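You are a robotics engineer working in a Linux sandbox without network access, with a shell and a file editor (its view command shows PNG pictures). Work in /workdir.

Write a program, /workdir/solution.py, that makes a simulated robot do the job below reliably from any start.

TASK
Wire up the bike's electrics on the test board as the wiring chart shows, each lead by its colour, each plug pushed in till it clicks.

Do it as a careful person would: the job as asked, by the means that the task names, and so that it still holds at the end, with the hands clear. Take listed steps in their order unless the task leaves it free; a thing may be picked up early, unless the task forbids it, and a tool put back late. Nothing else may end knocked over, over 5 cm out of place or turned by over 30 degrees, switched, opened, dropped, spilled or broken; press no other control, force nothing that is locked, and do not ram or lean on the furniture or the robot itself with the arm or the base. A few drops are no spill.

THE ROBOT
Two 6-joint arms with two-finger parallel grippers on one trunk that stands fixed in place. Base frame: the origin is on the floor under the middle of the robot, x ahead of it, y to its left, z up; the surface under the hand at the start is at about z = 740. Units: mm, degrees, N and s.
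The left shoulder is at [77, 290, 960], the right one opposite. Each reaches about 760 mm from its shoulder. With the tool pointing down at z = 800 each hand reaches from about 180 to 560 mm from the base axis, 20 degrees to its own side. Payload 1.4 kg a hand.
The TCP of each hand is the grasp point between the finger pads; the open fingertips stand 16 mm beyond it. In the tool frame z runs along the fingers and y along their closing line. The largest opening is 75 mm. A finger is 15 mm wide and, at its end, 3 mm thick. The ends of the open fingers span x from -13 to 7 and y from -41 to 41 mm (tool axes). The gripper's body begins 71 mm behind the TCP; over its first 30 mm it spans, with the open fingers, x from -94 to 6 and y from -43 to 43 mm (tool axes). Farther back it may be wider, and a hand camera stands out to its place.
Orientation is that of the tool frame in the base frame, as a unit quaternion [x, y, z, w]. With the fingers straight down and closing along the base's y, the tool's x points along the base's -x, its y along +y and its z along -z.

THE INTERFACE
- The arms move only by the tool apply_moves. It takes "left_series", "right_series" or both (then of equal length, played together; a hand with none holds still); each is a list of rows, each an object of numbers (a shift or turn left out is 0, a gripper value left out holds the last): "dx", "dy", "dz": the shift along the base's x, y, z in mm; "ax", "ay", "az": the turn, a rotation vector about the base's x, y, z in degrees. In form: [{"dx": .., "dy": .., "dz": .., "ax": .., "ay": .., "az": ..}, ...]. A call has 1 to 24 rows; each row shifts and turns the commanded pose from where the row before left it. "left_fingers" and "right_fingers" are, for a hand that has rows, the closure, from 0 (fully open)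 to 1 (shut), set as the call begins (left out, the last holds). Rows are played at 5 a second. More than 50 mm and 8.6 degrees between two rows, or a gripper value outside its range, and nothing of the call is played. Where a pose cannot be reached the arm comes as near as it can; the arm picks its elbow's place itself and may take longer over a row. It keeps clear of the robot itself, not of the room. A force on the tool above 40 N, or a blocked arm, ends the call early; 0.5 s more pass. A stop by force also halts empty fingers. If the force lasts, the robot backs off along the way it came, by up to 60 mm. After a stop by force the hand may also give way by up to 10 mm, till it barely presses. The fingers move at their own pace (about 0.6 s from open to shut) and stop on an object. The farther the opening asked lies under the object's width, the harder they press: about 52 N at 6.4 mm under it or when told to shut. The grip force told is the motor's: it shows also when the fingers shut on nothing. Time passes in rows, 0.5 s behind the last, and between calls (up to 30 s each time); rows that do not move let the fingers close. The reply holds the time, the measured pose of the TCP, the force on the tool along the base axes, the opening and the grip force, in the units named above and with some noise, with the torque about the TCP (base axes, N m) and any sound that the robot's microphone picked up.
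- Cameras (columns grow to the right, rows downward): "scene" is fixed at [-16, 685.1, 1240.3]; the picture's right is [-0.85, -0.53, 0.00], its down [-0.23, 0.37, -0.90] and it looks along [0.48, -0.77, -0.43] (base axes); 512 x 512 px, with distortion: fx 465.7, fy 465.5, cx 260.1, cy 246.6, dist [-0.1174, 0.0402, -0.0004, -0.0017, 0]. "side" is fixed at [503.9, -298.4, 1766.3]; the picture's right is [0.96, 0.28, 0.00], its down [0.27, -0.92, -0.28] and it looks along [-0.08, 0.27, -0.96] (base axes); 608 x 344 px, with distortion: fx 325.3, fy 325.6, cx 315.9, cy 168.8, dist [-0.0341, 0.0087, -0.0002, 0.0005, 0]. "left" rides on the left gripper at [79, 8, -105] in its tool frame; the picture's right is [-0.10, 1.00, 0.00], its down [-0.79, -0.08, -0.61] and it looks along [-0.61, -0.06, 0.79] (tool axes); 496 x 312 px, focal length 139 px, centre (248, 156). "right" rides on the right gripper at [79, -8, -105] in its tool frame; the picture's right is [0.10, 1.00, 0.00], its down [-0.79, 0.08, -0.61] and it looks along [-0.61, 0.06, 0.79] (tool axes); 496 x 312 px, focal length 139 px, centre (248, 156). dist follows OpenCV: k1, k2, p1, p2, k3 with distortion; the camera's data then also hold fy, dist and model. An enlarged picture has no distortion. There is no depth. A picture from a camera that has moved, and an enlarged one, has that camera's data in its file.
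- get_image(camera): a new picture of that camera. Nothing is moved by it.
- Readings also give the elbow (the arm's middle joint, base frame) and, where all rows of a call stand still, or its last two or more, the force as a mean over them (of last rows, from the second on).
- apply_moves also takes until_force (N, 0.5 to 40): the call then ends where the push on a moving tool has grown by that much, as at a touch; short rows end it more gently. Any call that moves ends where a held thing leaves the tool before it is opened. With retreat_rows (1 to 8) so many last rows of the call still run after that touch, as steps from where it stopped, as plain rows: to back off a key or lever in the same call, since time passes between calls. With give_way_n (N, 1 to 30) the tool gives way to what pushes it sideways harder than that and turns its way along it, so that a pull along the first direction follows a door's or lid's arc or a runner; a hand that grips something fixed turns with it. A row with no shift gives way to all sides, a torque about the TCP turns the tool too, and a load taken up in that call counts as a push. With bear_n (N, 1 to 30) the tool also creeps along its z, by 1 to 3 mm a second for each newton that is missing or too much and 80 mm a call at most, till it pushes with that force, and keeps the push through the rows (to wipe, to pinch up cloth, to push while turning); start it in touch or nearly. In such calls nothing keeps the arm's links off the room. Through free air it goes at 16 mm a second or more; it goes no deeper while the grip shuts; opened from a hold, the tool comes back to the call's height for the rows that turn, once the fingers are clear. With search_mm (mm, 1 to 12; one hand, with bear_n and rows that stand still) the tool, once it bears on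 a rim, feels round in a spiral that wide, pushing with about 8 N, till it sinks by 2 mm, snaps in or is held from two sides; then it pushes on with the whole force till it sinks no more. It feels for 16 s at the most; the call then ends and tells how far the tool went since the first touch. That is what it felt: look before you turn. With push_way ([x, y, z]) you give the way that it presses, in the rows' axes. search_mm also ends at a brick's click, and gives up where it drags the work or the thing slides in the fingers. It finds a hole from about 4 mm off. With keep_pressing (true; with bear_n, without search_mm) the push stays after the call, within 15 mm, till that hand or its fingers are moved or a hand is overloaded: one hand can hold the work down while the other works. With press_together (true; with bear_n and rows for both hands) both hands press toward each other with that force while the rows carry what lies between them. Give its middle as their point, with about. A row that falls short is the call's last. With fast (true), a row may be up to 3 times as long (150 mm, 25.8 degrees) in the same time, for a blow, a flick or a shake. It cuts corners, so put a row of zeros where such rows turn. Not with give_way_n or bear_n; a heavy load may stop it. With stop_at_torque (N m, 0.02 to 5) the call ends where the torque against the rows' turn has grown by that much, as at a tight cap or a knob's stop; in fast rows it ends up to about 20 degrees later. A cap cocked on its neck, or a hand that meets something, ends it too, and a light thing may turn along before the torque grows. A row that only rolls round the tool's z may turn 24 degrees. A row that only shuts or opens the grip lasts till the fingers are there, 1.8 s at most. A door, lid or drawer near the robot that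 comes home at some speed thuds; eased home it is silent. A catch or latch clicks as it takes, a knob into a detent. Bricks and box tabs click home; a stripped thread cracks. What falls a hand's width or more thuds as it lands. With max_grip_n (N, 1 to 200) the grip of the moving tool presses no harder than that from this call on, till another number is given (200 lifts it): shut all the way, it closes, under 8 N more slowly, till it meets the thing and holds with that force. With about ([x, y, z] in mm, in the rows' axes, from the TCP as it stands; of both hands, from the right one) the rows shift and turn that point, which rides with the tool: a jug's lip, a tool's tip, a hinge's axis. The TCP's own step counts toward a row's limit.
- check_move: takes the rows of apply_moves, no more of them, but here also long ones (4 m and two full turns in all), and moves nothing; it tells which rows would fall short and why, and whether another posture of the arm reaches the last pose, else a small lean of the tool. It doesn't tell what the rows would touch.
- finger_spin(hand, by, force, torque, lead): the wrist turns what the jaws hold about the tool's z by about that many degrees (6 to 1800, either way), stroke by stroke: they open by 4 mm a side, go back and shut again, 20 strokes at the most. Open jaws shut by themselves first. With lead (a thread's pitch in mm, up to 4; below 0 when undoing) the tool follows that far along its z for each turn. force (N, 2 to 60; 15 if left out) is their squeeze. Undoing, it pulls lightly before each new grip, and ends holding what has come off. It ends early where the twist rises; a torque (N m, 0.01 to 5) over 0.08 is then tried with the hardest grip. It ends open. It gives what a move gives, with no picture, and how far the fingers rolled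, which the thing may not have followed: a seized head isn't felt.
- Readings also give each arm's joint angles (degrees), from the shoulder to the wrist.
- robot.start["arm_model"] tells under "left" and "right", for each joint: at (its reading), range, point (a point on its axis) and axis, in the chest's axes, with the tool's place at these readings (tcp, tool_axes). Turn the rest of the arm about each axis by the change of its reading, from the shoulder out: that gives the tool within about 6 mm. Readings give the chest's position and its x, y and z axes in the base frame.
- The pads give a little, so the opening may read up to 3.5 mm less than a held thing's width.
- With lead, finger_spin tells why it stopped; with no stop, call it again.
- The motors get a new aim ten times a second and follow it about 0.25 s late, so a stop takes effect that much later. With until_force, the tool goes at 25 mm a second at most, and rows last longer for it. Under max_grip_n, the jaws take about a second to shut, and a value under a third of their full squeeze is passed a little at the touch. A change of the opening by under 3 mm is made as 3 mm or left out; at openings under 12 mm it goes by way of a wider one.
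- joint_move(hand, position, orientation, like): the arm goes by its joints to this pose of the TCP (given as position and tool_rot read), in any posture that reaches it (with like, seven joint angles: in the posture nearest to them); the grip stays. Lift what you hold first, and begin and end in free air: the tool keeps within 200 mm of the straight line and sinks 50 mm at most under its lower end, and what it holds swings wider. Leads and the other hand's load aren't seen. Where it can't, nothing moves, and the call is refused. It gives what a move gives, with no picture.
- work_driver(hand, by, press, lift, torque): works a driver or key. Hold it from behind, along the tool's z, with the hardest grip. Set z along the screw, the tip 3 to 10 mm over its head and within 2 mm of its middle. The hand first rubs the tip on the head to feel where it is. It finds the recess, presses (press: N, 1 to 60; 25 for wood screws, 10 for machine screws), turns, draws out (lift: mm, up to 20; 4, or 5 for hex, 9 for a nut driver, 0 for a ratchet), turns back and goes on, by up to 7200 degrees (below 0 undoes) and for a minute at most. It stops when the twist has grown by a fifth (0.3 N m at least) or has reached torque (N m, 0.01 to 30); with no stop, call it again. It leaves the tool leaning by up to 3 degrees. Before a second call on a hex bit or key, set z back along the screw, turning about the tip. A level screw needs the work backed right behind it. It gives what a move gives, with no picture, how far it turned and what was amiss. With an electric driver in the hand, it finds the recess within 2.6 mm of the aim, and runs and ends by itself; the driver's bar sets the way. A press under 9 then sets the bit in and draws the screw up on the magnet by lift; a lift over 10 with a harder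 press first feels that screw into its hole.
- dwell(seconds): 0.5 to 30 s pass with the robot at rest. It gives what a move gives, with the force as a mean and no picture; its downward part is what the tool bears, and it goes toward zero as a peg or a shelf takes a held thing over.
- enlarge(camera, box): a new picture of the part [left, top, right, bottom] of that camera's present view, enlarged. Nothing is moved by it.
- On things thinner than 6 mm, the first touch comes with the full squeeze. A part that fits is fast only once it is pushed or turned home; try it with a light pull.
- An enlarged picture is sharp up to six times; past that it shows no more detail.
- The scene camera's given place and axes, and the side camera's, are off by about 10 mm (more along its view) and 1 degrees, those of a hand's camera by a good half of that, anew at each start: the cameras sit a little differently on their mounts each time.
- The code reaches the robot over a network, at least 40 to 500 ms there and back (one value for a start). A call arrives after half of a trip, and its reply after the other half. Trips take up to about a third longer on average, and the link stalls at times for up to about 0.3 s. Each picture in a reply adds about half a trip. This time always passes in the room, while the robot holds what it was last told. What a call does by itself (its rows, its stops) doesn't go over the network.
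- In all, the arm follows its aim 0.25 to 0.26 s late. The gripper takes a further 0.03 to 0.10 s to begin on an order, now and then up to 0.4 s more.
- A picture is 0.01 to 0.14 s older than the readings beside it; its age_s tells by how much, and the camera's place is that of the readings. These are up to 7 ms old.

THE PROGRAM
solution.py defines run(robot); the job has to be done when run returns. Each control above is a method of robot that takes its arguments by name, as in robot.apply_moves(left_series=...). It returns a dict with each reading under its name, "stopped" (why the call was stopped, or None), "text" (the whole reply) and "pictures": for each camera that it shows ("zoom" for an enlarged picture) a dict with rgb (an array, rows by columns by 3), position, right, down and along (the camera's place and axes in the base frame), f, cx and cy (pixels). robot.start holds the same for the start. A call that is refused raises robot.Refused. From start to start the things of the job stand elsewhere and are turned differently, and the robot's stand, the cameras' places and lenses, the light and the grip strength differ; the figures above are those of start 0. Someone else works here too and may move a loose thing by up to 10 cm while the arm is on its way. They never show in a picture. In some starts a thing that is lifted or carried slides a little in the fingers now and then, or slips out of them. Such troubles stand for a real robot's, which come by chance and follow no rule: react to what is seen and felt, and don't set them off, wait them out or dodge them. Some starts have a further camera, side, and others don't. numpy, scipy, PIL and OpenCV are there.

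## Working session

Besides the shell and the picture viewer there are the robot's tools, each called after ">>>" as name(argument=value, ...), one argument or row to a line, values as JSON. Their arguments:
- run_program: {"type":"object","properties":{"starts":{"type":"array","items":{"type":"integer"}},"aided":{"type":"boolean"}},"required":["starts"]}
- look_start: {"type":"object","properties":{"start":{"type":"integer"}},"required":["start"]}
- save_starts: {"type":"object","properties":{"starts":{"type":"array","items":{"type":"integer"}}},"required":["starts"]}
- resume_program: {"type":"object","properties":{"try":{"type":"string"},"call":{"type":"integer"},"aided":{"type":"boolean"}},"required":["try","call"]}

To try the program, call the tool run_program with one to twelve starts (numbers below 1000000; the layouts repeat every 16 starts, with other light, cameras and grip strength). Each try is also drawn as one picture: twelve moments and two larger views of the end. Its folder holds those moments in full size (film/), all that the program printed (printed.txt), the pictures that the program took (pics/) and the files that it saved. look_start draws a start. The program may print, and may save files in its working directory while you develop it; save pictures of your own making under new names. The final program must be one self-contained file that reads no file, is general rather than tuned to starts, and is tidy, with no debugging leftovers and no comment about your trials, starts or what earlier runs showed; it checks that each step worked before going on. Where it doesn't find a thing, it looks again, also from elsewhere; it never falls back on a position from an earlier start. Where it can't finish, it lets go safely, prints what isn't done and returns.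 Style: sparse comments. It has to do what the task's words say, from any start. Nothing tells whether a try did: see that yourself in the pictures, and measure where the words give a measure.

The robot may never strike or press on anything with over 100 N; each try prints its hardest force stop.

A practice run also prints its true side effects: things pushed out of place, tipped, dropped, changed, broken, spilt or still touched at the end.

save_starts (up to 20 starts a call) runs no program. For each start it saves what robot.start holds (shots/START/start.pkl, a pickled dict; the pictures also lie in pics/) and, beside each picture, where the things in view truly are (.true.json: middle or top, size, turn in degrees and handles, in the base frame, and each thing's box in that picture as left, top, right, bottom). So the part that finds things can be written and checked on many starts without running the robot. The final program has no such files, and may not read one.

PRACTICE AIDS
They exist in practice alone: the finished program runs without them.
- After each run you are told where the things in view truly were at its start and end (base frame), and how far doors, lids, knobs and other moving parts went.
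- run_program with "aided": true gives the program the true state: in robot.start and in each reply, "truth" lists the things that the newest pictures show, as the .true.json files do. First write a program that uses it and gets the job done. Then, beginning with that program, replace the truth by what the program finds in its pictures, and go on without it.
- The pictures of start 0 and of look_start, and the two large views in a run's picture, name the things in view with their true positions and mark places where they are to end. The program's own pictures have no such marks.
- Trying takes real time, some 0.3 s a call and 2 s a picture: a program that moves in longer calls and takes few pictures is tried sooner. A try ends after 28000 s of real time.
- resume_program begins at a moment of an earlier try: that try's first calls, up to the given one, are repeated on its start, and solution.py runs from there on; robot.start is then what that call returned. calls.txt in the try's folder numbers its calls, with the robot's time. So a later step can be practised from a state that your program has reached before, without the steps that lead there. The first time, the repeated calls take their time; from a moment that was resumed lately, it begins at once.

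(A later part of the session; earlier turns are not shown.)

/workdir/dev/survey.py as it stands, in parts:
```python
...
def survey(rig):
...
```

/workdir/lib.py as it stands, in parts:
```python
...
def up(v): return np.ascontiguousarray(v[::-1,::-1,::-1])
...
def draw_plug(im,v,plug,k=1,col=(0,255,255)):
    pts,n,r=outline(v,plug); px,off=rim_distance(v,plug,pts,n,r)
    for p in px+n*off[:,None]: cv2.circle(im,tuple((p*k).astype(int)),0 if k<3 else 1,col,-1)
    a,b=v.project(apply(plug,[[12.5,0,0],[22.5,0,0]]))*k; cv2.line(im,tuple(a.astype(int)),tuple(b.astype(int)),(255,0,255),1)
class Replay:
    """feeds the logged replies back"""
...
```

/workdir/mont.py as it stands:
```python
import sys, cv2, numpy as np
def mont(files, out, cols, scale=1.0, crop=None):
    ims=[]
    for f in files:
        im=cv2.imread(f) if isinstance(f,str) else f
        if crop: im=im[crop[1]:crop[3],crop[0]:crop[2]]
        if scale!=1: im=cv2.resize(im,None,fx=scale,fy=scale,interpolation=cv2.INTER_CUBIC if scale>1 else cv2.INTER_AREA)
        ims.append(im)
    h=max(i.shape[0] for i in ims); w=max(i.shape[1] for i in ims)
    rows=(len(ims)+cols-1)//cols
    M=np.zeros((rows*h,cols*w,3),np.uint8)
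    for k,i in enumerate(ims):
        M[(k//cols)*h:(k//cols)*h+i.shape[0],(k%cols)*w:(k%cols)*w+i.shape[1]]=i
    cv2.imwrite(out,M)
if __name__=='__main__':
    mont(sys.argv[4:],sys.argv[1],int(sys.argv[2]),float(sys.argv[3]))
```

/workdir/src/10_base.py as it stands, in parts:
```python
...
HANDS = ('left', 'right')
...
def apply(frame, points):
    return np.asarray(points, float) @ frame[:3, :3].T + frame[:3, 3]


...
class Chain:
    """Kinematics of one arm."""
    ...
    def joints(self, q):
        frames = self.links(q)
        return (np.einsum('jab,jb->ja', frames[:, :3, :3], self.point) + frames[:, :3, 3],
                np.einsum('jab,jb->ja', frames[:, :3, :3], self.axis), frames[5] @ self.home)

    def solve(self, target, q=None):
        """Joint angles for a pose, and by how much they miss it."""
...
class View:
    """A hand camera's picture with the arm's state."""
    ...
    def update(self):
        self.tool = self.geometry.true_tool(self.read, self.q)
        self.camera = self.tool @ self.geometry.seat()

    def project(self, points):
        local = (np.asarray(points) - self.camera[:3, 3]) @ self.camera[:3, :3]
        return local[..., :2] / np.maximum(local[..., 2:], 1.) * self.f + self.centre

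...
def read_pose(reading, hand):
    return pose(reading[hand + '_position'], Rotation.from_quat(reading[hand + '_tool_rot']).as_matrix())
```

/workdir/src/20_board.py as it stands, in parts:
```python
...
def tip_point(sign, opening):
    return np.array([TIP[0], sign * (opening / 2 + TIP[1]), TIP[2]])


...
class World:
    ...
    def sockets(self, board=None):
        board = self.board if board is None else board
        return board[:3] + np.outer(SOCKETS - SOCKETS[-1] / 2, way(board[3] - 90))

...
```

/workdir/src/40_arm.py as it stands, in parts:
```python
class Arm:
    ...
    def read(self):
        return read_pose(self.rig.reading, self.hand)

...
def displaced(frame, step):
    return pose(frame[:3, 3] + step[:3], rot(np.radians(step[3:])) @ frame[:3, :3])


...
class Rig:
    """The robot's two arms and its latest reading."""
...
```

>>> run_program(
  starts=[1,3,4,5,6,8],
  aided=true,
)

```text
start 1: the program ran to its end; ended at 308 s after 222 calls; force stops 0; side effects: none; picture: runs/015_start1/film.png
truly, at the start (base frame, mm): white lead middle [330.0, 78.0, 742.0]; white plug middle [443.0, 66.0, 746.0], turned -108.0 degrees; white plug middle [428.0, 20.0, 746.0], turned -108.0 degrees; purple lead middle [253.0, -332.0, 741.0]; purple plug middle [360.0, -289.0, 746.0], turned -78.0 degrees; purple plug middle [362.0, -333.0, 747.0], turned -75.0 degrees; orange lead middle [347.0, 297.0, 742.0]; orange plug middle [460.0, 296.0, 746.0], turned -103.0 degrees; orange plug middle [449.0, 249.0, 746.0], turned -103.0 degrees; red lead middle [285.0, -168.0, 743.0]; red plug middle [381.0, -159.0, 747.0], turned -111.0 degrees; red plug middle [406.0, -205.0, 746.0], turned -95.0 degrees; yellow lead middle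 [336.0, 180.0, 742.0]; yellow plug middle [447.0, 201.0, 746.0], turned -91.0 degrees; yellow plug middle [446.0, 153.0, 746.0], turned -91.0 degrees; blue lead middle [337.0, -384.0, 743.0]
truly, at the end (base frame, mm): white lead middle [390.0, 28.0, 750.0]; white plug middle [443.0, 66.0, 746.0], turned -109.0 degrees; white plug middle [529.0, 34.0, 777.0], turned -90.0 degrees; purple lead middle [268.0, -346.0, 742.0]; purple plug middle [360.0, -289.0, 746.0], turned -78.0 degrees; purple plug middle [384.0, -330.0, 747.0], turned -71.0 degrees; orange lead middle [401.0, 172.0, 752.0]; orange plug middle [464.0, 293.0, 746.0], turned -54.0 degrees; orange plug middle [529.0, 120.0, 778.0], turned -90.0 degrees; red lead middle [385.0, -154.0, 744.0]; red plug middle [516.0, -177.0, 746.0], turned -105.0 degrees; red plug middle [435.0, -246.0, 746.0], turned -119.0 degrees; yellow lead middle [336.0, 180.0, 742.0]; yellow plug middle [447.0, 201.0, 746.0], turned -91.0 degrees; yellow plug middle [446.0, 153.0, 746.0], turned -91.0 degrees; blue lead middle [390.0, -389.0, 743.0]
red touch 5.0 dz 0 [-3.  -1.5 -1.3] [-1.  -1.5 -4.2] six [ 0.2 -2.  -0.8] end [ 1.9 -0.4  3.4] None None
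red touch 5.0 dz 2.5 [-0.6 -0.9  3.7] [ 0.2 -0.7  4.1] six [ 2.5 -0.7  4.8] end [ 2.5 -0.2  3.9] None None
red touch 5.0 dz -2.5 [-1.   0.4 -2.6] [-0.8 -0.9 -7.8] six [ 0.6 -1.7 -5. ] end [-2.1 -1.1 -6.5] None None
blue touch 4.2 dz 0 [-2.7 -0.6 -0.5] [-2.   0.9 -5.5] six [-1.2  0.5 -4.2] end [-6.   0.9 -5.6] None None
blue touch 4.2 dz 2.5 [-2.5 -1.1  3.1] [-1.1 -0.7  3.6] six [ 1.4 -0.7  4.2] end [ 1.9 -3.1  3.5] None None
blue touch 4.2 dz -2.5 [-2.4  0.1 -3. ] [-2.2 -0.2 -8.8] six [-1.   0.9 -5.5] end [ -7.9   0.8 -10.9] None None
white touch 4.8 dz 0 [-1.8  0.4  1.2] [-0.4  0.8  1.3] six [1.7 0.6 2.2] end [ 5.3 -2.1  1.7] snap None
orange touch 3.8 dz 0 [ 0.   0.3 -0.3] [ 0.4  0.7 -3.5] six [ 1.3  0.4 -2.5] end [ 8.3 -0.4  1.9] snap None

start 3: the program ran to its end; ended at 122 s after 108 calls; force stops 0; side effects: none; picture: runs/015_start3/film.png
truly, at the start (base frame, mm): white lead middle [333.0, 119.0, 742.0]; white plug middle [447.0, 116.0, 746.0], turned -104.0 degrees; white plug middle [435.0, 70.0, 746.0], turned -104.0 degrees; purple lead middle [289.0, -325.0, 743.0]; purple plug middle [368.0, -244.0, 746.0], turned -57.0 degrees; purple plug middle [395.0, -284.0, 747.0], turned -57.0 degrees; orange lead middle [372.0, 310.0, 742.0]; orange plug middle [483.0, 342.0, 746.0], turned -86.0 degrees; orange plug middle [481.0, 293.0, 746.0], turned -84.0 degrees; red lead middle [327.0, -129.0, 742.0]; red plug middle [440.0, -131.0, 746.0], turned -103.0 degrees; red plug middle [430.0, -178.0, 746.0], turned -103.0 degrees; yellow lead middle [320.0, 233.0, 742.0]; yellow plug middle [425.0, 220.0, 746.0], turned -110.0 degrees; yellow plug middle [423.0, 178.0, 746.0], turned -115.0 degrees; blue lead middle [370.0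, -375.0, 742.0]
truly, at the end (base frame, mm): white lead middle [333.0, 119.0, 742.0]; white plug middle [447.0, 116.0, 746.0], turned -104.0 degrees; white plug middle [435.0, 70.0, 746.0], turned -104.0 degrees; purple lead middle [289.0, -325.0, 743.0]; purple plug middle [368.0, -244.0, 746.0], turned -57.0 degrees; purple plug middle [395.0, -284.0, 747.0], turned -57.0 degrees; orange lead middle [372.0, 310.0, 742.0]; orange plug middle [483.0, 342.0, 746.0], turned -86.0 degrees; orange plug middle [481.0, 293.0, 746.0], turned -84.0 degrees; red lead middle [385.0, -101.0, 743.0]; red plug middle [518.0, -133.0, 747.0], turned -104.0 degrees; red plug middle [430.0, -178.0, 746.0], turned -104.0 degrees; yellow lead middle [320.0, 233.0, 742.0]; yellow plug middle [425.0, 220.0, 746.0], turned -110.0 degrees; yellow plug middle [423.0, 178.0, 746.0], turned -115.0 degrees; blue lead middle [370.0, -375.0, 742.0]
red touch 2.7 dz 0 [-5.  -1.  -4.4] [-3.5 -1.6 -6.4] six [-3.7 -1.4 -4.8] end [-5.8 -0.7 -6.6] None None
red touch 2.7 dz 2.5 [-4.8  0.5 -0.7] [-2.1 -2.1 -8. ] six [-3.1 -1.7 -7.1] end [-4.9 -1.4 -8.6] None None
red touch 2.7 dz -2.5 [-2.8  0.  -5. ] [ 0.3 -1.5 -9.9] six [ 0.9 -1.5 -8.5] end [ -2.   -0.8 -11.9] None None
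(xp_copy(self.x))
             ~~~~~~~~~~~~~~~~^^^^^^^^^^^^^^^^^
    return np.atleast_1d(self.fun(x))
                         ~~~~~~~~^^^
    return self.f(x, *self.args, **self.kwargs)
           ~~~~~~^^^^^^^^^^^^^^^^^^^^^^^^^^^^^^
  File "solution.py", line 766, in <lambda>
    f = lambda d: np.r_[((view.project(S[ids] + d) - np.array([view.holes[i] for i in ids])) * w).ravel(), d / 2.5]
                          ~~~~~~~~~~~~~~~~~~~~~~~~~^~~~~~~~~~~~~~~~~~~~~~~~~~~~~~~~~~~~~~~~
ValueError: operands could not be broadcast together with shapes (0,2) (0,)

start 4: the program ran to its end; ended at 283 s after 219 calls; force stops 0; side effects: none; picture: runs/015_start4/film.png
truly, at the start (base frame, mm): white lead middle [296.0, -27.0, 742.0]; white plug middle [402.0, 15.0, 746.0], turned -81.0 degrees; white plug middle [409.0, -32.0, 746.0], turned -81.0 degrees; purple lead middle [257.0, -362.0, 742.0]; purple plug middle [368.0, -340.0, 746.0], turned -91.0 degrees; purple plug middle [367.0, -388.0, 746.0], turned -91.0 degrees; orange lead middle [265.0, 209.0, 742.0]; orange plug middle [377.0, 221.0, 746.0], turned -96.0 degrees; orange plug middle [372.0, 173.0, 746.0], turned -96.0 degrees; red lead middle [316.0, -214.0, 742.0]; red plug middle [429.0, -217.0, 746.0], turned -103.0 degrees; red plug middle [418.0, -263.0, 746.0], turned -103.0 degrees; yellow lead middle [280.0, 129.0, 742.0]; yellow plug middle [393.0, 128.0, 746.0], turned -103.0 degrees; yellow plug middle [382.0, 81.0, 746.0], turned -103.0 degrees; blue lead middle [312.0, -480.0, 742.0]
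truly, at the end (base frame, mm): white lead middle [351.0, -13.0, 750.0]; white plug middle [432.0, 32.0, 746.0], turned -93.0 degrees; white plug middle [479.0, -16.0, 778.0], turned -90.0 degrees; purple lead middle [257.0, -362.0, 742.0]; purple plug middle [368.0, -340.0, 746.0], turned -91.0 degrees; purple plug middle [367.0, -388.0, 746.0], turned -91.0 degrees; orange lead middle [335.0, 118.0, 743.0]; orange plug middle [389.0, 231.0, 746.0], turned -52.0 degrees; orange plug middle [470.0, 78.0, 746.0], turned -97.0 degrees; red lead middle [352.0, -208.0, 750.0]; red plug middle [479.0, -228.0, 778.0], turned -90.0 degrees; red plug middle [418.0, -264.0, 746.0], turned -99.0 degrees; yellow lead middle [280.0, 109.0, 742.0]; yellow plug middle [393.0, 128.0, 746.0], turned -103.0 degrees; yellow plug middle [385.0, 62.0, 746.0], turned -91.0 degrees; blue lead middle [335.0, -438.0, 742.0]
red touch 2.5 dz 0 [-0.9 -0.   0.2] [ 2.2 -0.5 -0.3] six [ 4.4 -0.7  0.9] end [11.4 -0.1 -0.4] snap None
blue touch 3.2 dz 0 [-1.5 -0.4  1. ] [-0.8  0.3 -3.6] six [ 0.5  0.4 -1.6] end [-4.7 -0.5 -2.4] None None
blue touch 3.2 dz 2.5 [-2.6 -0.4  1.8] [-0.3 -0.4  4.1] six [2.4 0.1 4.7] end [ 0.9 -2.4  4. ] None None
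blue touch 3.2 dz -2.5 [-1.4 -1.1 -1. ] [-0.9  1.3 -7.3] six [ 0.5  1.9 -3.6] end [-6.   2.  -5.1] None None
white touch 4.6 dz 0 [-3.4  0.4  0.9] [-0.7  1.1  1.9] six [0.9 2.  2.4] end [ 4.2 -1.9  2.7] snap None
orange touch 2.8 dz 0 [-2.8  0.6 -1.4] [ 0.3  2.7 -3.5] six [ 1.   3.5 -2.3] end [-1.6  0.5 -3.7] None None
orange touch 2.8 dz 2.5 [-1.4  0.2  1.3] [-0.1  2.9 -3.9] six [ 0.9  3.8 -2.4] end [-1.5  2.  -4.2] None None
orange touch 2.8 dz -2.5 [-2.1  0.  -3.4] [ 0.5  2.8 -5. ] six [ 1.4  3.2 -3.7] end [-3.1  3.1 -6. ] None None

start 5: the program ran to its end; ended at 331 s after 267 calls; force stops 0; side effects: none; picture: runs/015_start5/film.png
truly, at the start (base frame, mm): white lead middle [336.0, 169.0, 742.0]; white plug middle [449.0, 155.0, 746.0], turned -110.0 degrees; white plug middle [432.0, 110.0, 746.0], turned -110.0 degrees; purple lead middle [395.0, -161.0, 742.0]; purple plug middle [498.0, -206.0, 746.0], turned -125.0 degrees; purple plug middle [470.0, -245.0, 746.0], turned -125.0 degrees; orange lead middle [384.0, 396.0, 742.0]; orange plug middle [497.0, 385.0, 746.0], turned -108.0 degrees; orange plug middle [482.0, 339.0, 746.0], turned -108.0 degrees; red lead middle [252.0, -29.0, 741.0]; red plug middle [364.0, -45.0, 746.0], turned -110.0 degrees; red plug middle [348.0, -90.0, 746.0], turned -110.0 degrees; yellow lead middle [336.0, 240.0, 742.0]; yellow plug middle [448.0, 258.0, 746.0], turned -93.0 degrees; yellow plug middle [446.0, 210.0, 746.0], turned -93.0 degrees; blue lead middle [349.0, -338.0, 742.0]
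truly, at the end (base frame, mm): white lead middle [385.0, 189.0, 744.0]; white plug middle [506.0, 138.0, 746.0], turned -120.0 degrees; white plug middle [434.0, 108.0, 746.0], turned -112.0 degrees; purple lead middle [407.0, -157.0, 742.0]; purple plug middle [508.0, -215.0, 746.0], turned -132.0 degrees; purple plug middle [470.0, -245.0, 746.0], turned -125.0 degrees; orange lead middle [406.0, 290.0, 743.0]; orange plug middle [500.0, 380.0, 746.0], turned -62.0 degrees; orange plug middle [517.0, 223.0, 746.0], turned -108.0 degrees; red lead middle [371.0, -89.0, 744.0]; red plug middle [413.0, -17.0, 746.0], turned -87.0 degrees; red plug middle [515.0, -78.0, 746.0], turned -80.0 degrees; yellow lead middle [336.0, 240.0, 742.0]; yellow plug middle [448.0, 258.0, 746.0], turned -93.0 degrees; yellow plug middle [446.0, 210.0, 746.0], turned -94.0 degrees; blue lead middle [382.0, -287.0, 742.0]
red touch 6.4 dz 0 [-6.7 -0.2 -3.9] [ -5.9   1.  -15.9] six [-6.2 -1.7 -7.7] end [-7.8 -1.4 -9.4] None None
red touch 6.4 dz 2.5 [-6.7  0.8 -2.7] [ -5.6   0.7 -11.1] six [-6.3 -2.5 -4.1] end [-10.6  -2.6  -6.7] None None
red touch 6.4 dz -2.5 [-6.9  0.  -8.2] [ -5.9   0.5 -17.2] six [-6.1 -2.  -9.9] end [-10.1  -2.8 -13.1] None None
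blue touch 5.0 dz 0 [-4.  -0.5 -1.6] [-3.3  0.2 -9.5] six [-2.6 -0.1 -3.3] end [-7.   0.7 -7.2] None None
blue touch 5.0 dz 2.5 [-4.   0.4  1.1] [-3.4 -0.7 -6.3] six [-2.6  0.6 -0.6] end [-6.1 -0.4 -3.7] None None
blue touch 5.0 dz -2.5 [-3.9  0.4 -3.3] [ -3.6  -0.6 -11.1] six [-2.7  0.5 -5.4] end [-5.1  0.8 -7.2] None None
white touch 4.4 dz 0 [-2.3 -0.2 -0.8] [-1.5  1.8 -3.7] six [-0.4  2.3 -3. ] end [ -7.6   4.  -11.1] None None
white touch 4.4 dz 2.5 [-2.3 -0.3  1.8] [-1.7  1.3 -0.6] six [-0.2  1.9 -1. ] end [0.2 0.5 4. ] None None
white touch 4.4 dz -2.5 [-2.1  0.6 -3. ] [-1.5  1.3 -5.7] six [-0.2  1.8 -5.4] end [-6.9  2.9 -9.1] None None
orange touch 4.0 dz 0 [-0.7  0.1  0.2] [ 1.   0.6 -2.3] six [ 2.3  1.2 -1.6] end [3.8 1.8 3.7] None None
orange touch 4.0 dz 2.5 [-2.1 -1.3  2.8] [1.7 1.3 1.6] six [4.2 3.1 5.1] end [3.9 1.8 4.4] None None
orange touch 4.0 dz -2.5 [-1.4 -0.7 -2.2] [ 1.1 -0.  -4.4] six [ 2.8  1.  -3.9] end [ -5.1   1.6 -10.9] None None

start 6: the program ran to its end; ended at 279 s after 272 calls; force stops 3, the hardest at 40 N; side effects: none; picture: runs/015_start6/film.png
truly, at the start (base frame, mm): white lead middle [384.0, -28.0, 742.0]; white plug middle [472.0, 44.0, 746.0], turned -63.0 degrees; white plug middle [494.0, 1.0, 746.0], turned -63.0 degrees; purple lead middle [308.0, -252.0, 742.0]; purple plug middle [414.0, -214.0, 746.0], turned -83.0 degrees; purple plug middle [420.0, -262.0, 746.0], turned -83.0 degrees; orange lead middle [349.0, 329.0, 742.0]; orange plug middle [459.0, 305.0, 746.0], turned -115.0 degrees; orange plug middle [439.0, 261.0, 746.0], turned -115.0 degrees; red lead middle [368.0, -178.0, 742.0]; red plug middle [478.0, -150.0, 746.0], turned -88.0 degrees; red plug middle [479.0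, -198.0, 746.0], turned -88.0 degrees; yellow lead middle [355.0, 128.0, 742.0]; yellow plug middle [467.0, 139.0, 746.0], turned -96.0 degrees; yellow plug middle [462.0, 92.0, 746.0], turned -96.0 degrees; blue lead middle [385.0, -382.0, 742.0]
truly, at the end (base frame, mm): white lead middle [406.0, -8.0, 742.0]; white plug middle [514.0, 43.0, 746.0], turned -77.0 degrees; white plug middle [508.0, 3.0, 746.0], turned -58.0 degrees; purple lead middle [308.0, -252.0, 742.0]; purple plug middle [414.0, -214.0, 746.0], turned -82.0 degrees; purple plug middle [420.0, -262.0, 746.0], turned -83.0 degrees; orange lead middle [397.0, 180.0, 743.0]; orange plug middle [465.0, 300.0, 746.0], turned -44.0 degrees; orange plug middle [519.0, 123.0, 746.0], turned -99.0 degrees; red lead middle [382.0, -187.0, 743.0]; red plug middle [478.0, -149.0, 746.0], turned -93.0 degrees; red plug middle [502.0, -195.0, 746.0], turned -87.0 degrees; yellow lead middle [355.0, 128.0, 742.0]; yellow plug middle [467.0, 139.0, 746.0], turned -96.0 degrees; yellow plug middle [462.0, 92.0, 746.0], turned -96.0 degrees; blue lead middle [397.0, -398.0, 742.0]
red touch 3.0 dz 0 [-2.2  0.4  0.2] [4.5 1.6 0.3] six [6.4 1.3 0.9] end [ 3.1 -0.1 -1.3] None None
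red touch 3.0 dz 2.5 [ 0.1 -0.3  2. ] [4.7 0.4 2.3] six [6.1 0.1 2.8] end [ 2.1 -2.6 -1.2] None None
red touch 3.0 dz -2.5 [-0.6 -1.3 -2.8] [ 4.9  0.2 -1.8] six [ 6.4  0.1 -1.7] end [ 5.2 -0.   0. ] None None
blue touch 3.3 dz 0 [-1.3 -0.1 -0.2] [6.  0.5 0.3] six [8.7 1.  1. ] end [0.2 1.4 0.8] None stopped in row 10 (right hand): the force on the tool passed its limit at 40 N (the readings are from after the stop); the commanded pose is now the measured one
blue touch 3.3 dz 2.5 [-1.  -0.6  2.7] [ 5.5 -0.4  2.4] six [9.2 0.4 2.4] end [-2.4  0.1  1.9] None stopped in row 9 (right hand): the force on the tool passed its limit at 40 N (the readings are from after the stop); the commanded pose is now the measured one
blue touch 3.3 dz -2.5 [-1.1  0.2 -3.3] [ 4.7 -0.  -2.6] six [ 9.9  0.7 -0.9] end [-2.2  0.7 -1.4] None stopped in row 8 (right hand): the force on the tool passed its limit at 40 N (the readings are from after the stop); the commanded pose is now the measured one
white touch 4.3 dz 0 [-3.1  0.4 -1.1] [-2.5  0.4 -5.1] six [-1.5  1.6 -3.5] end [-7.   3.3 -6.9] None None
white touch 4.3 dz 2.5 [-2.7 -0.4  4.1] [-1.1  0.5  4. ] six [0.8 1.  5.4] end [ 0.9 -1.9  4.7] None None
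white touch 4.3 dz -2.5 [-3.4 -0.4 -4.6] [-2.5  0.6 -7.5] six [-1.7  2.2 -5.5] end [ -8.6   4.7 -10.1] None None
orange touch 4.0 dz 0 [0.4 0.4 0.5] [ 2.7 -0.2  0.3] six [4.4 1.8 1.6] end [2.8 1.1 4.2] None None
orange touch 4.0 dz 2.5 [-0.4  0.   3. ] [3.  0.8 0.8] six [6.3 3.3 5.5] end [2.6 1.6 6. ] None None
orange touch 4.0 dz -2.5 [-1.3 -0.  -2.4] [ 2.9  1.3 -2.8] six [ 4.7  2.3 -1.8] end [ 0.3  2.2 -6.4] None None

start 8: the program ran to its end; ended at 299 s after 243 calls; force stops 9, the hardest at 55 N; side effects: none; picture: runs/015_start8/film.png
truly, at the start (base frame, mm): white lead middle [310.0, 159.0, 742.0]; white plug middle [422.0, 151.0, 746.0], turned -107.0 degrees; white plug middle [409.0, 105.0, 746.0], turned -107.0 degrees; purple lead middle [296.0, -180.0, 744.0]; purple plug middle [403.0, -220.0, 746.0], turned -124.0 degrees; purple plug middle [374.0, -259.0, 746.0], turned -121.0 degrees; orange lead middle [283.0, 389.0, 742.0]; orange plug middle [395.0, 400.0, 746.0], turned -96.0 degrees; orange plug middle [390.0, 352.0, 746.0], turned -97.0 degrees; red lead middle [270.0, -152.0, 743.0]; red plug middle [361.0, -90.0, 746.0], turned -71.0 degrees; red plug middle [386.0, -137.0, 746.0], turned -75.0 degrees; yellow lead middle [299.0, 241.0, 742.0]; yellow plug middle [404.0, 282.0, 746.0], turned -81.0 degrees; yellow plug middle [412.0, 235.0, 746.0], turned -81.0 degrees; blue lead middle [305.0, -333.0, 742.0]
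truly, at the end (base frame, mm): white lead middle [336.0, 174.0, 744.0]; white plug middle [455.0, 142.0, 746.0], turned -115.0 degrees; white plug middle [410.0, 103.0, 746.0], turned -104.0 degrees; purple lead middle [343.0, -151.0, 745.0]; purple plug middle [409.0, -237.0, 747.0], turned -146.0 degrees; purple plug middle [376.0, -262.0, 746.0], turned -159.0 degrees; orange lead middle [340.0, 273.0, 745.0]; orange plug middle [400.0, 398.0, 746.0], turned -48.0 degrees; orange plug middle [469.0, 217.0, 746.0], turned -98.0 degrees; red lead middle [328.0, -107.0, 743.0]; red plug middle [463.0, -67.0, 746.0], turned -71.0 degrees; red plug middle [395.0, -138.0, 746.0], turned -67.0 degrees; yellow lead middle [299.0, 241.0, 742.0]; yellow plug middle [404.0, 282.0, 746.0], turned -81.0 degrees; yellow plug middle [412.0, 235.0, 746.0], turned -81.0 degrees; blue lead middle [345.0, -297.0, 749.0]
red touch 2.9 dz 0 [-22.4   4.6  -0.4] [-1.9  9.6 -3.3] six [-0.8 -0.7  8.9] end [-0.8  1.   7.1] None stopped in row 9 (right hand): the force on the tool passed its limit at 40 N (the readings are from after the stop); the commanded pose is now the measured one
red touch 2.9 dz 2.5 [-1.9  0.1  9.5] [-0.6  0.1  9.6] six [-0.  -0.6  9.1] end [-0.3  1.   9.3] None None
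red touch 2.9 dz -2.5 [-2.   1.8 11.6] [0.1 3.4 5.6] six [0.8 2.4 6.9] end [0.7 3.9 5.3] None stopped in row 10 (right hand): the force on the tool passed its limit at 40 N (the readings are from after the stop); the commanded pose is now the measured one
blue touch 1.6 dz 0 [-1.7 -0.2 -0.6] [ 0.1 -1.2 -0.9] six [ 1.7 -2.   1.1] end [ 6.3 -2.6  1.4] snap None
white touch 3.3 dz 0 [-2.3 -0.2 -0.2] [-1.7  1.  -3.8] six [-0.6  0.9 -3.2] end [-2.5  0.3 -7.9] None None
white touch 3.3 dz 2.5 [-2.2 -0.1  2.4] [-1.4  0.9 -0.6] six [-0.2  1.4 -1.7] end [-5.5  2.4 -7.4] None None
white touch 3.3 dz -2.5 [-2.9 -0.4 -1.9] [-1.5  1.5 -5.8] six [-0.4  1.6 -5.3] end [-3.3  0.7 -5.7] None None
orange touch 3.2 dz 0 [-2.9 -0.5 -1.1] [-1.6  0.8 -5.2] six [-0.3  0.9 -2.6] end [-4.3 -0.5 -4.9] None None
orange touch 3.2 dz 2.5 [-1.9  0.2  1.9] [-1.1  1.8 -1.8] six [-0.6  1.  -0.6] end [-5.   0.3 -5.3] None None
orange touch 3.2 dz -2.5 [-1.8  0.1 -2.9] [-1.2  0.2 -6.8] six [-0.1  0.4 -5.4] end [-3.7 -0.4 -8. ] None None
```

```bash
cd /workdir && cat > t13.py <<'E'
from lib import *
import sys,os
exec(open('dev/survey.py').read())
def shots(d):
    """World after the survey and the tagged views"""
    R=Replay('runs/'+d); rig=Rig(R); W=survey(rig)
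    S=[]; k=0; last=None; nc=0
    files=R.files; G={a.hand:a.geometry for a in rig.arms}
    for e in R.log[1:]:
        if e[0]=='note':
            if e[1]=='shot':
                p=dict(pic); p['rgb']=cv2.imread(files[k-1])[...,::-1].copy()
                v=View(p,G[e[2]['hand']],last); v.__dict__.update(e[2]); v.truth=tr; v.reading=last; S.append(v)
        elif e[2]['pictures']: k+=1; pic=list(e[2]['pictures'].values())[0]; tr=e[2].get('truth')
        else: last=e[2]
    return W,S
if __name__=='__main__':
    for s in (1,3,4,5,6,8):
        pickle.dump(shots(f'015_start{s}'),open(f'surv/shots{s}.pkl','wb'))
E
python3 t13.py; cat > t14.py <<'E'
from lib import *
ims=[]
for s,c in((1,'red'),(5,'red'),(6,'red'),(8,'red'),(4,'red')):
    W,S=pickle.load(open(f'surv/shots{s}.pkl','rb'))
    print(s,W.board,[g.errors.round(1) for g in W.geometries][1])
    for tag in('touch','near','six'):
        v=[v for v in S if v.colour==c and v.tag==tag][0]; im=v.rgb.copy()
        if tag=='touch': draw_plug(im,v,v.plug)
        for p in v.project(W.sockets()): cv2.circle(im,tuple(np.clip(p,-999,999).astype(int)),2,(255,0,0),-1)
        for g in(-1,1): cv2.circle(im,tuple(v.project(apply(v.tool,tip_point(g,v.opening))).astype(int)),2,(0,255,0),-1)
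        ims.append(up(im))
mont(ims,'v/a.png',3,.9)
E
python3 t14.py
```

```text
1 [546.8  -95.59 771.74  -0.16] [-0.8  0.3  0.1 -1.4 -1.2 -2.2 -0.4  0.2 -2.9  0.2 -0.1 -0.1 -3.3  2.7  8.6  0.3 -0.1 -0. ]
5 [538.17  14.08 771.2    1.09] [ 0.6  0.2  0.6 -0.1  0.7  3.   3.7 -2.7 -5.3 -0.6  0.1  0.4 -2.3  2.8  2.2  0.4 -0.1 -1.6]
6 [542.16 -78.05 772.28   1.86] [ 1.5  0.1  0.5 -2.8 -1.1 -2.8 -0.9  0.7 -2.7 -0.  -0.4 -0.2 -3.2 -0.5 15.3  0.1 -0.5 -0.2]
8 [483.96  -1.59 773.76  -0.71] [-0.1  0.6  0.4  1.8  2.1 -4.  -2.3  1.6 -1.5 -0.1 -0.  -0.3  2.  -2.8 -8.1  0.4  0.  -1.1]
4 [ 483.3  -135.77  774.86    1.04] [ 0.3  0.3  0.2  1.6 -1.3 -0.3 -1.2  0.7 -0.3  0.   0.1 -0.1  9.7 -4.3 -9.   0.4  0.3 -0.5]
```

View /workdir/v/a.png

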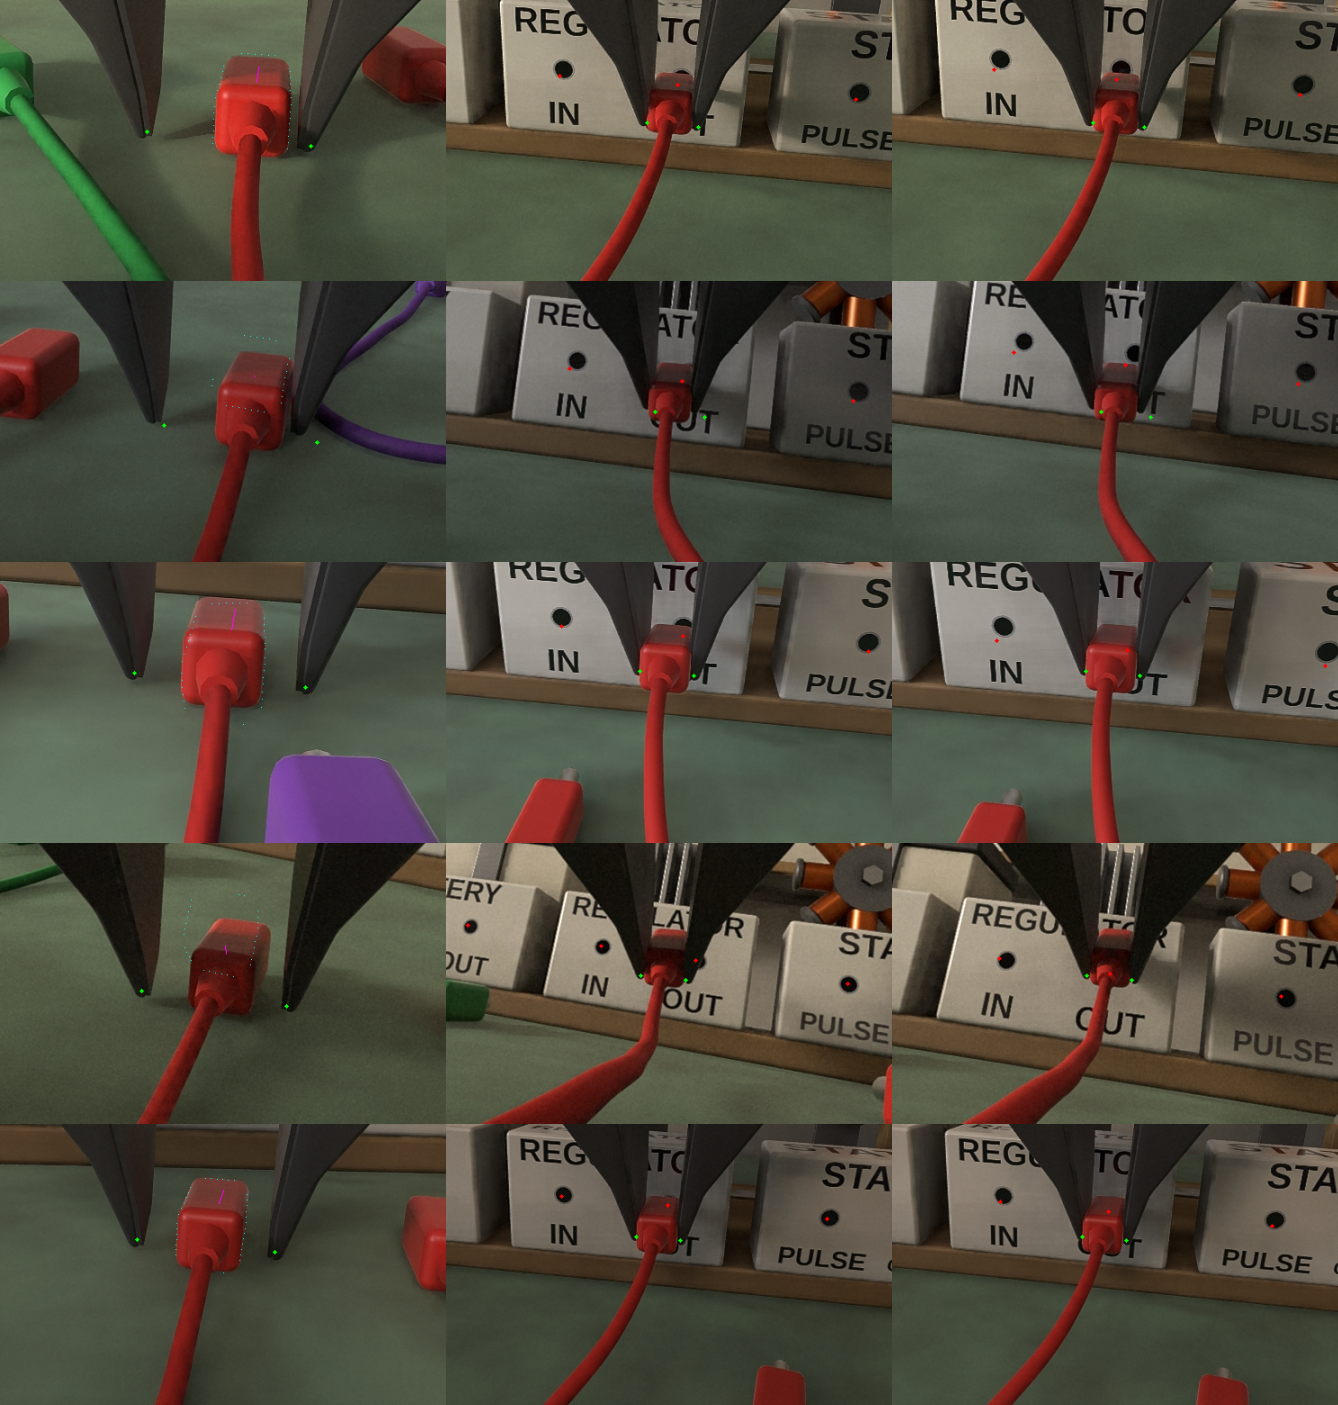

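```bash
cd /workdir && cat > t15.py <<'E'
from lib import *
for s in (1,3,4,5,6,8):
    W,S=pickle.load(open(f'surv/shots{s}.pkl','rb'))
    for c in('red','white','orange'):
        out=[]
        for v in S:
            if v.colour==c and v.tag in('six','home'):
                T=[t for t in v.truth if t['name']==c+' plug' and t['centre'][2]>760]
                if T: t=T[0]; out.append('%s %d %d %d t%d y%d'%(v.tag,*t['centre'],t['tilt'],t['yaw'])+(' F%.0f'%-v.reading[v.hand+'_mean force'][0] if v.tag=='six' else ' '+str(v.heard)))
        print(s,c,' | '.join(out))
E
python3 t15.py
cat > t16.py <<'E'
from lib import *
for s in (1,3,4,5,6,8):
  R=Replay(f'runs/015_start{s}')
  for h in HANDS:
    C=Chain(R.start,h); aim=read_pose(R.start,h); rows=[]
    for n,(nm,kw,r) in enumerate(R.calls):
        if h+'_series' in kw:
            for row in kw[h+'_series']: aim=displaced(aim,np.array([row[k] for k in('dx','dy','dz','ax','ay','az')]))
            q=np.radians(r[h+'_joint angles'])[Chain.JOINTS]; rd=read_pose(r,h)
            if r['stopped']: aim=rd; continue
            if h+'_mean force' not in r: continue
            qa,_=C.solve(aim,q); qr,_=C.solve(rd,q)
            P,A,now=C.joints(q); J=np.r_[np.cross(A,now[:3,3]-P).T/1000,A.T]
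            rows.append(np.r_[qa-qr,-J.T@np.r_[r[h+'_mean force'],r[h+'_wrist_torque']]])
    rows=np.array(rows)
    if len(rows)>4: print(s,h,(rows[:,:6]*rows[:,6:]).sum(0)/(rows[:,:6]**2).sum(0),len(rows))
E
python3 t16.py
```

```text
1 red six 520 -179 774 t85 y-90 F0 | six 522 -178 780 t84 y-90 F4 | six 520 -178 770 t84 y-90 F1 | home 517 -180 768 t84 y-90 None
1 white six 522 34 777 t93 y-91 F1 | home 529 34 777 t94 y-90 snap
1 orange six 520 118 773 t90 y-91 F1 | home 529 120 778 t90 y-89 snap
3 red six 523 -128 768 t116 y-90 F1 | six 523 -129 767 t121 y-89 F1 | six 527 -128 767 t127 y-89 F2 | home 525 -128 764 t130 y-89 None
3 white 
3 orange 
4 red six 471 -228 779 t89 y-90 F4 | home 479 -228 778 t90 y-90 snap
4 white six 472 -16 778 t91 y-90 F4 | home 479 -16 778 t91 y-90 snap
4 orange six 473 70 771 t109 y-89 F4 | six 472 70 770 t110 y-90 F1 | six 473 70 770 t112 y-90 F4 | home 468 73 767 t113 y-90 None
5 red six 521 -75 764 t107 y-88 F1 | six 521 -76 768 t107 y-88 F-1 | six 521 -75 762 t107 y-88 F0
5 white six 520 133 774 t79 y-90 F2 | six 520 133 776 t79 y-90 F-2 | six 520 133 772 t78 y-90 F-0 | home 514 137 768 t77 y-90 None
5 orange six 520 218 776 t79 y-90 F4 | six 522 220 783 t78 y-90 F4 | six 520 217 773 t78 y-90 F3 | home 512 220 765 t77 y-90 None
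6 red six 520 -174 781 t81 y-90 F3 | six 520 -175 783 t81 y-90 F6 | six 520 -175 779 t81 y-90 F10 | home 521 -178 781 t82 y-90 None
6 white six 520 35 770 t86 y-89 F-1 | six 522 34 779 t86 y-90 F2 | six 520 36 768 t86 y-90 F4 | home 512 42 762 t84 y-90 None
6 orange six 520 118 780 t77 y-90 F6 | six 522 120 783 t76 y-90 F3 | six 520 119 776 t76 y-90 F3 | home 517 121 773 t74 y-90 None
8 red six 472 -78 782 t120 y-89 F9 | six 473 -78 782 t122 y-88 F11 | six 473 -75 781 t125 y-87 F11 | home 474 -74 778 t126 y-87 None
8 white six 471 134 772 t74 y-90 F2 | six 471 134 774 t74 y-90 F0 | six 471 135 770 t74 y-90 F0 | home 469 136 770 t73 y-90 None
8 orange six 470 218 772 t85 y-91 F0 | six 470 219 774 t83 y-90 F1 | six 470 218 769 t83 y-90 F0 | home 468 218 767 t80 y-90 None
1 left [57.08 34.28 49.06  2.94 11.42 -3.63] 12
1 right [51.71 49.14 34.92  5.15 11.57 -2.78] 20
3 right [18.7   2.7  -0.53  4.03  1.    0.03] 12
4 left [56.46 62.08 49.59  7.1  10.78 -2.63] 16
4 right [43.01 37.31 37.96  3.86 10.72  1.04] 16
5 left [71.08 55.32 60.92  5.07  9.68  0.55] 20
5 right [88.29 57.29 56.51  3.08 14.32  3.28] 20
6 left [90.28 43.7  56.56  5.17  9.63  7.75] 20
6 right [75.94 86.12 51.47 14.21 12.26  5.12] 18
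8 left [24.4  33.79 35.33  2.84  7.67  3.41] 20
8 right [64.38 81.18 63.64 10.39 11.94 12.95] 15
```

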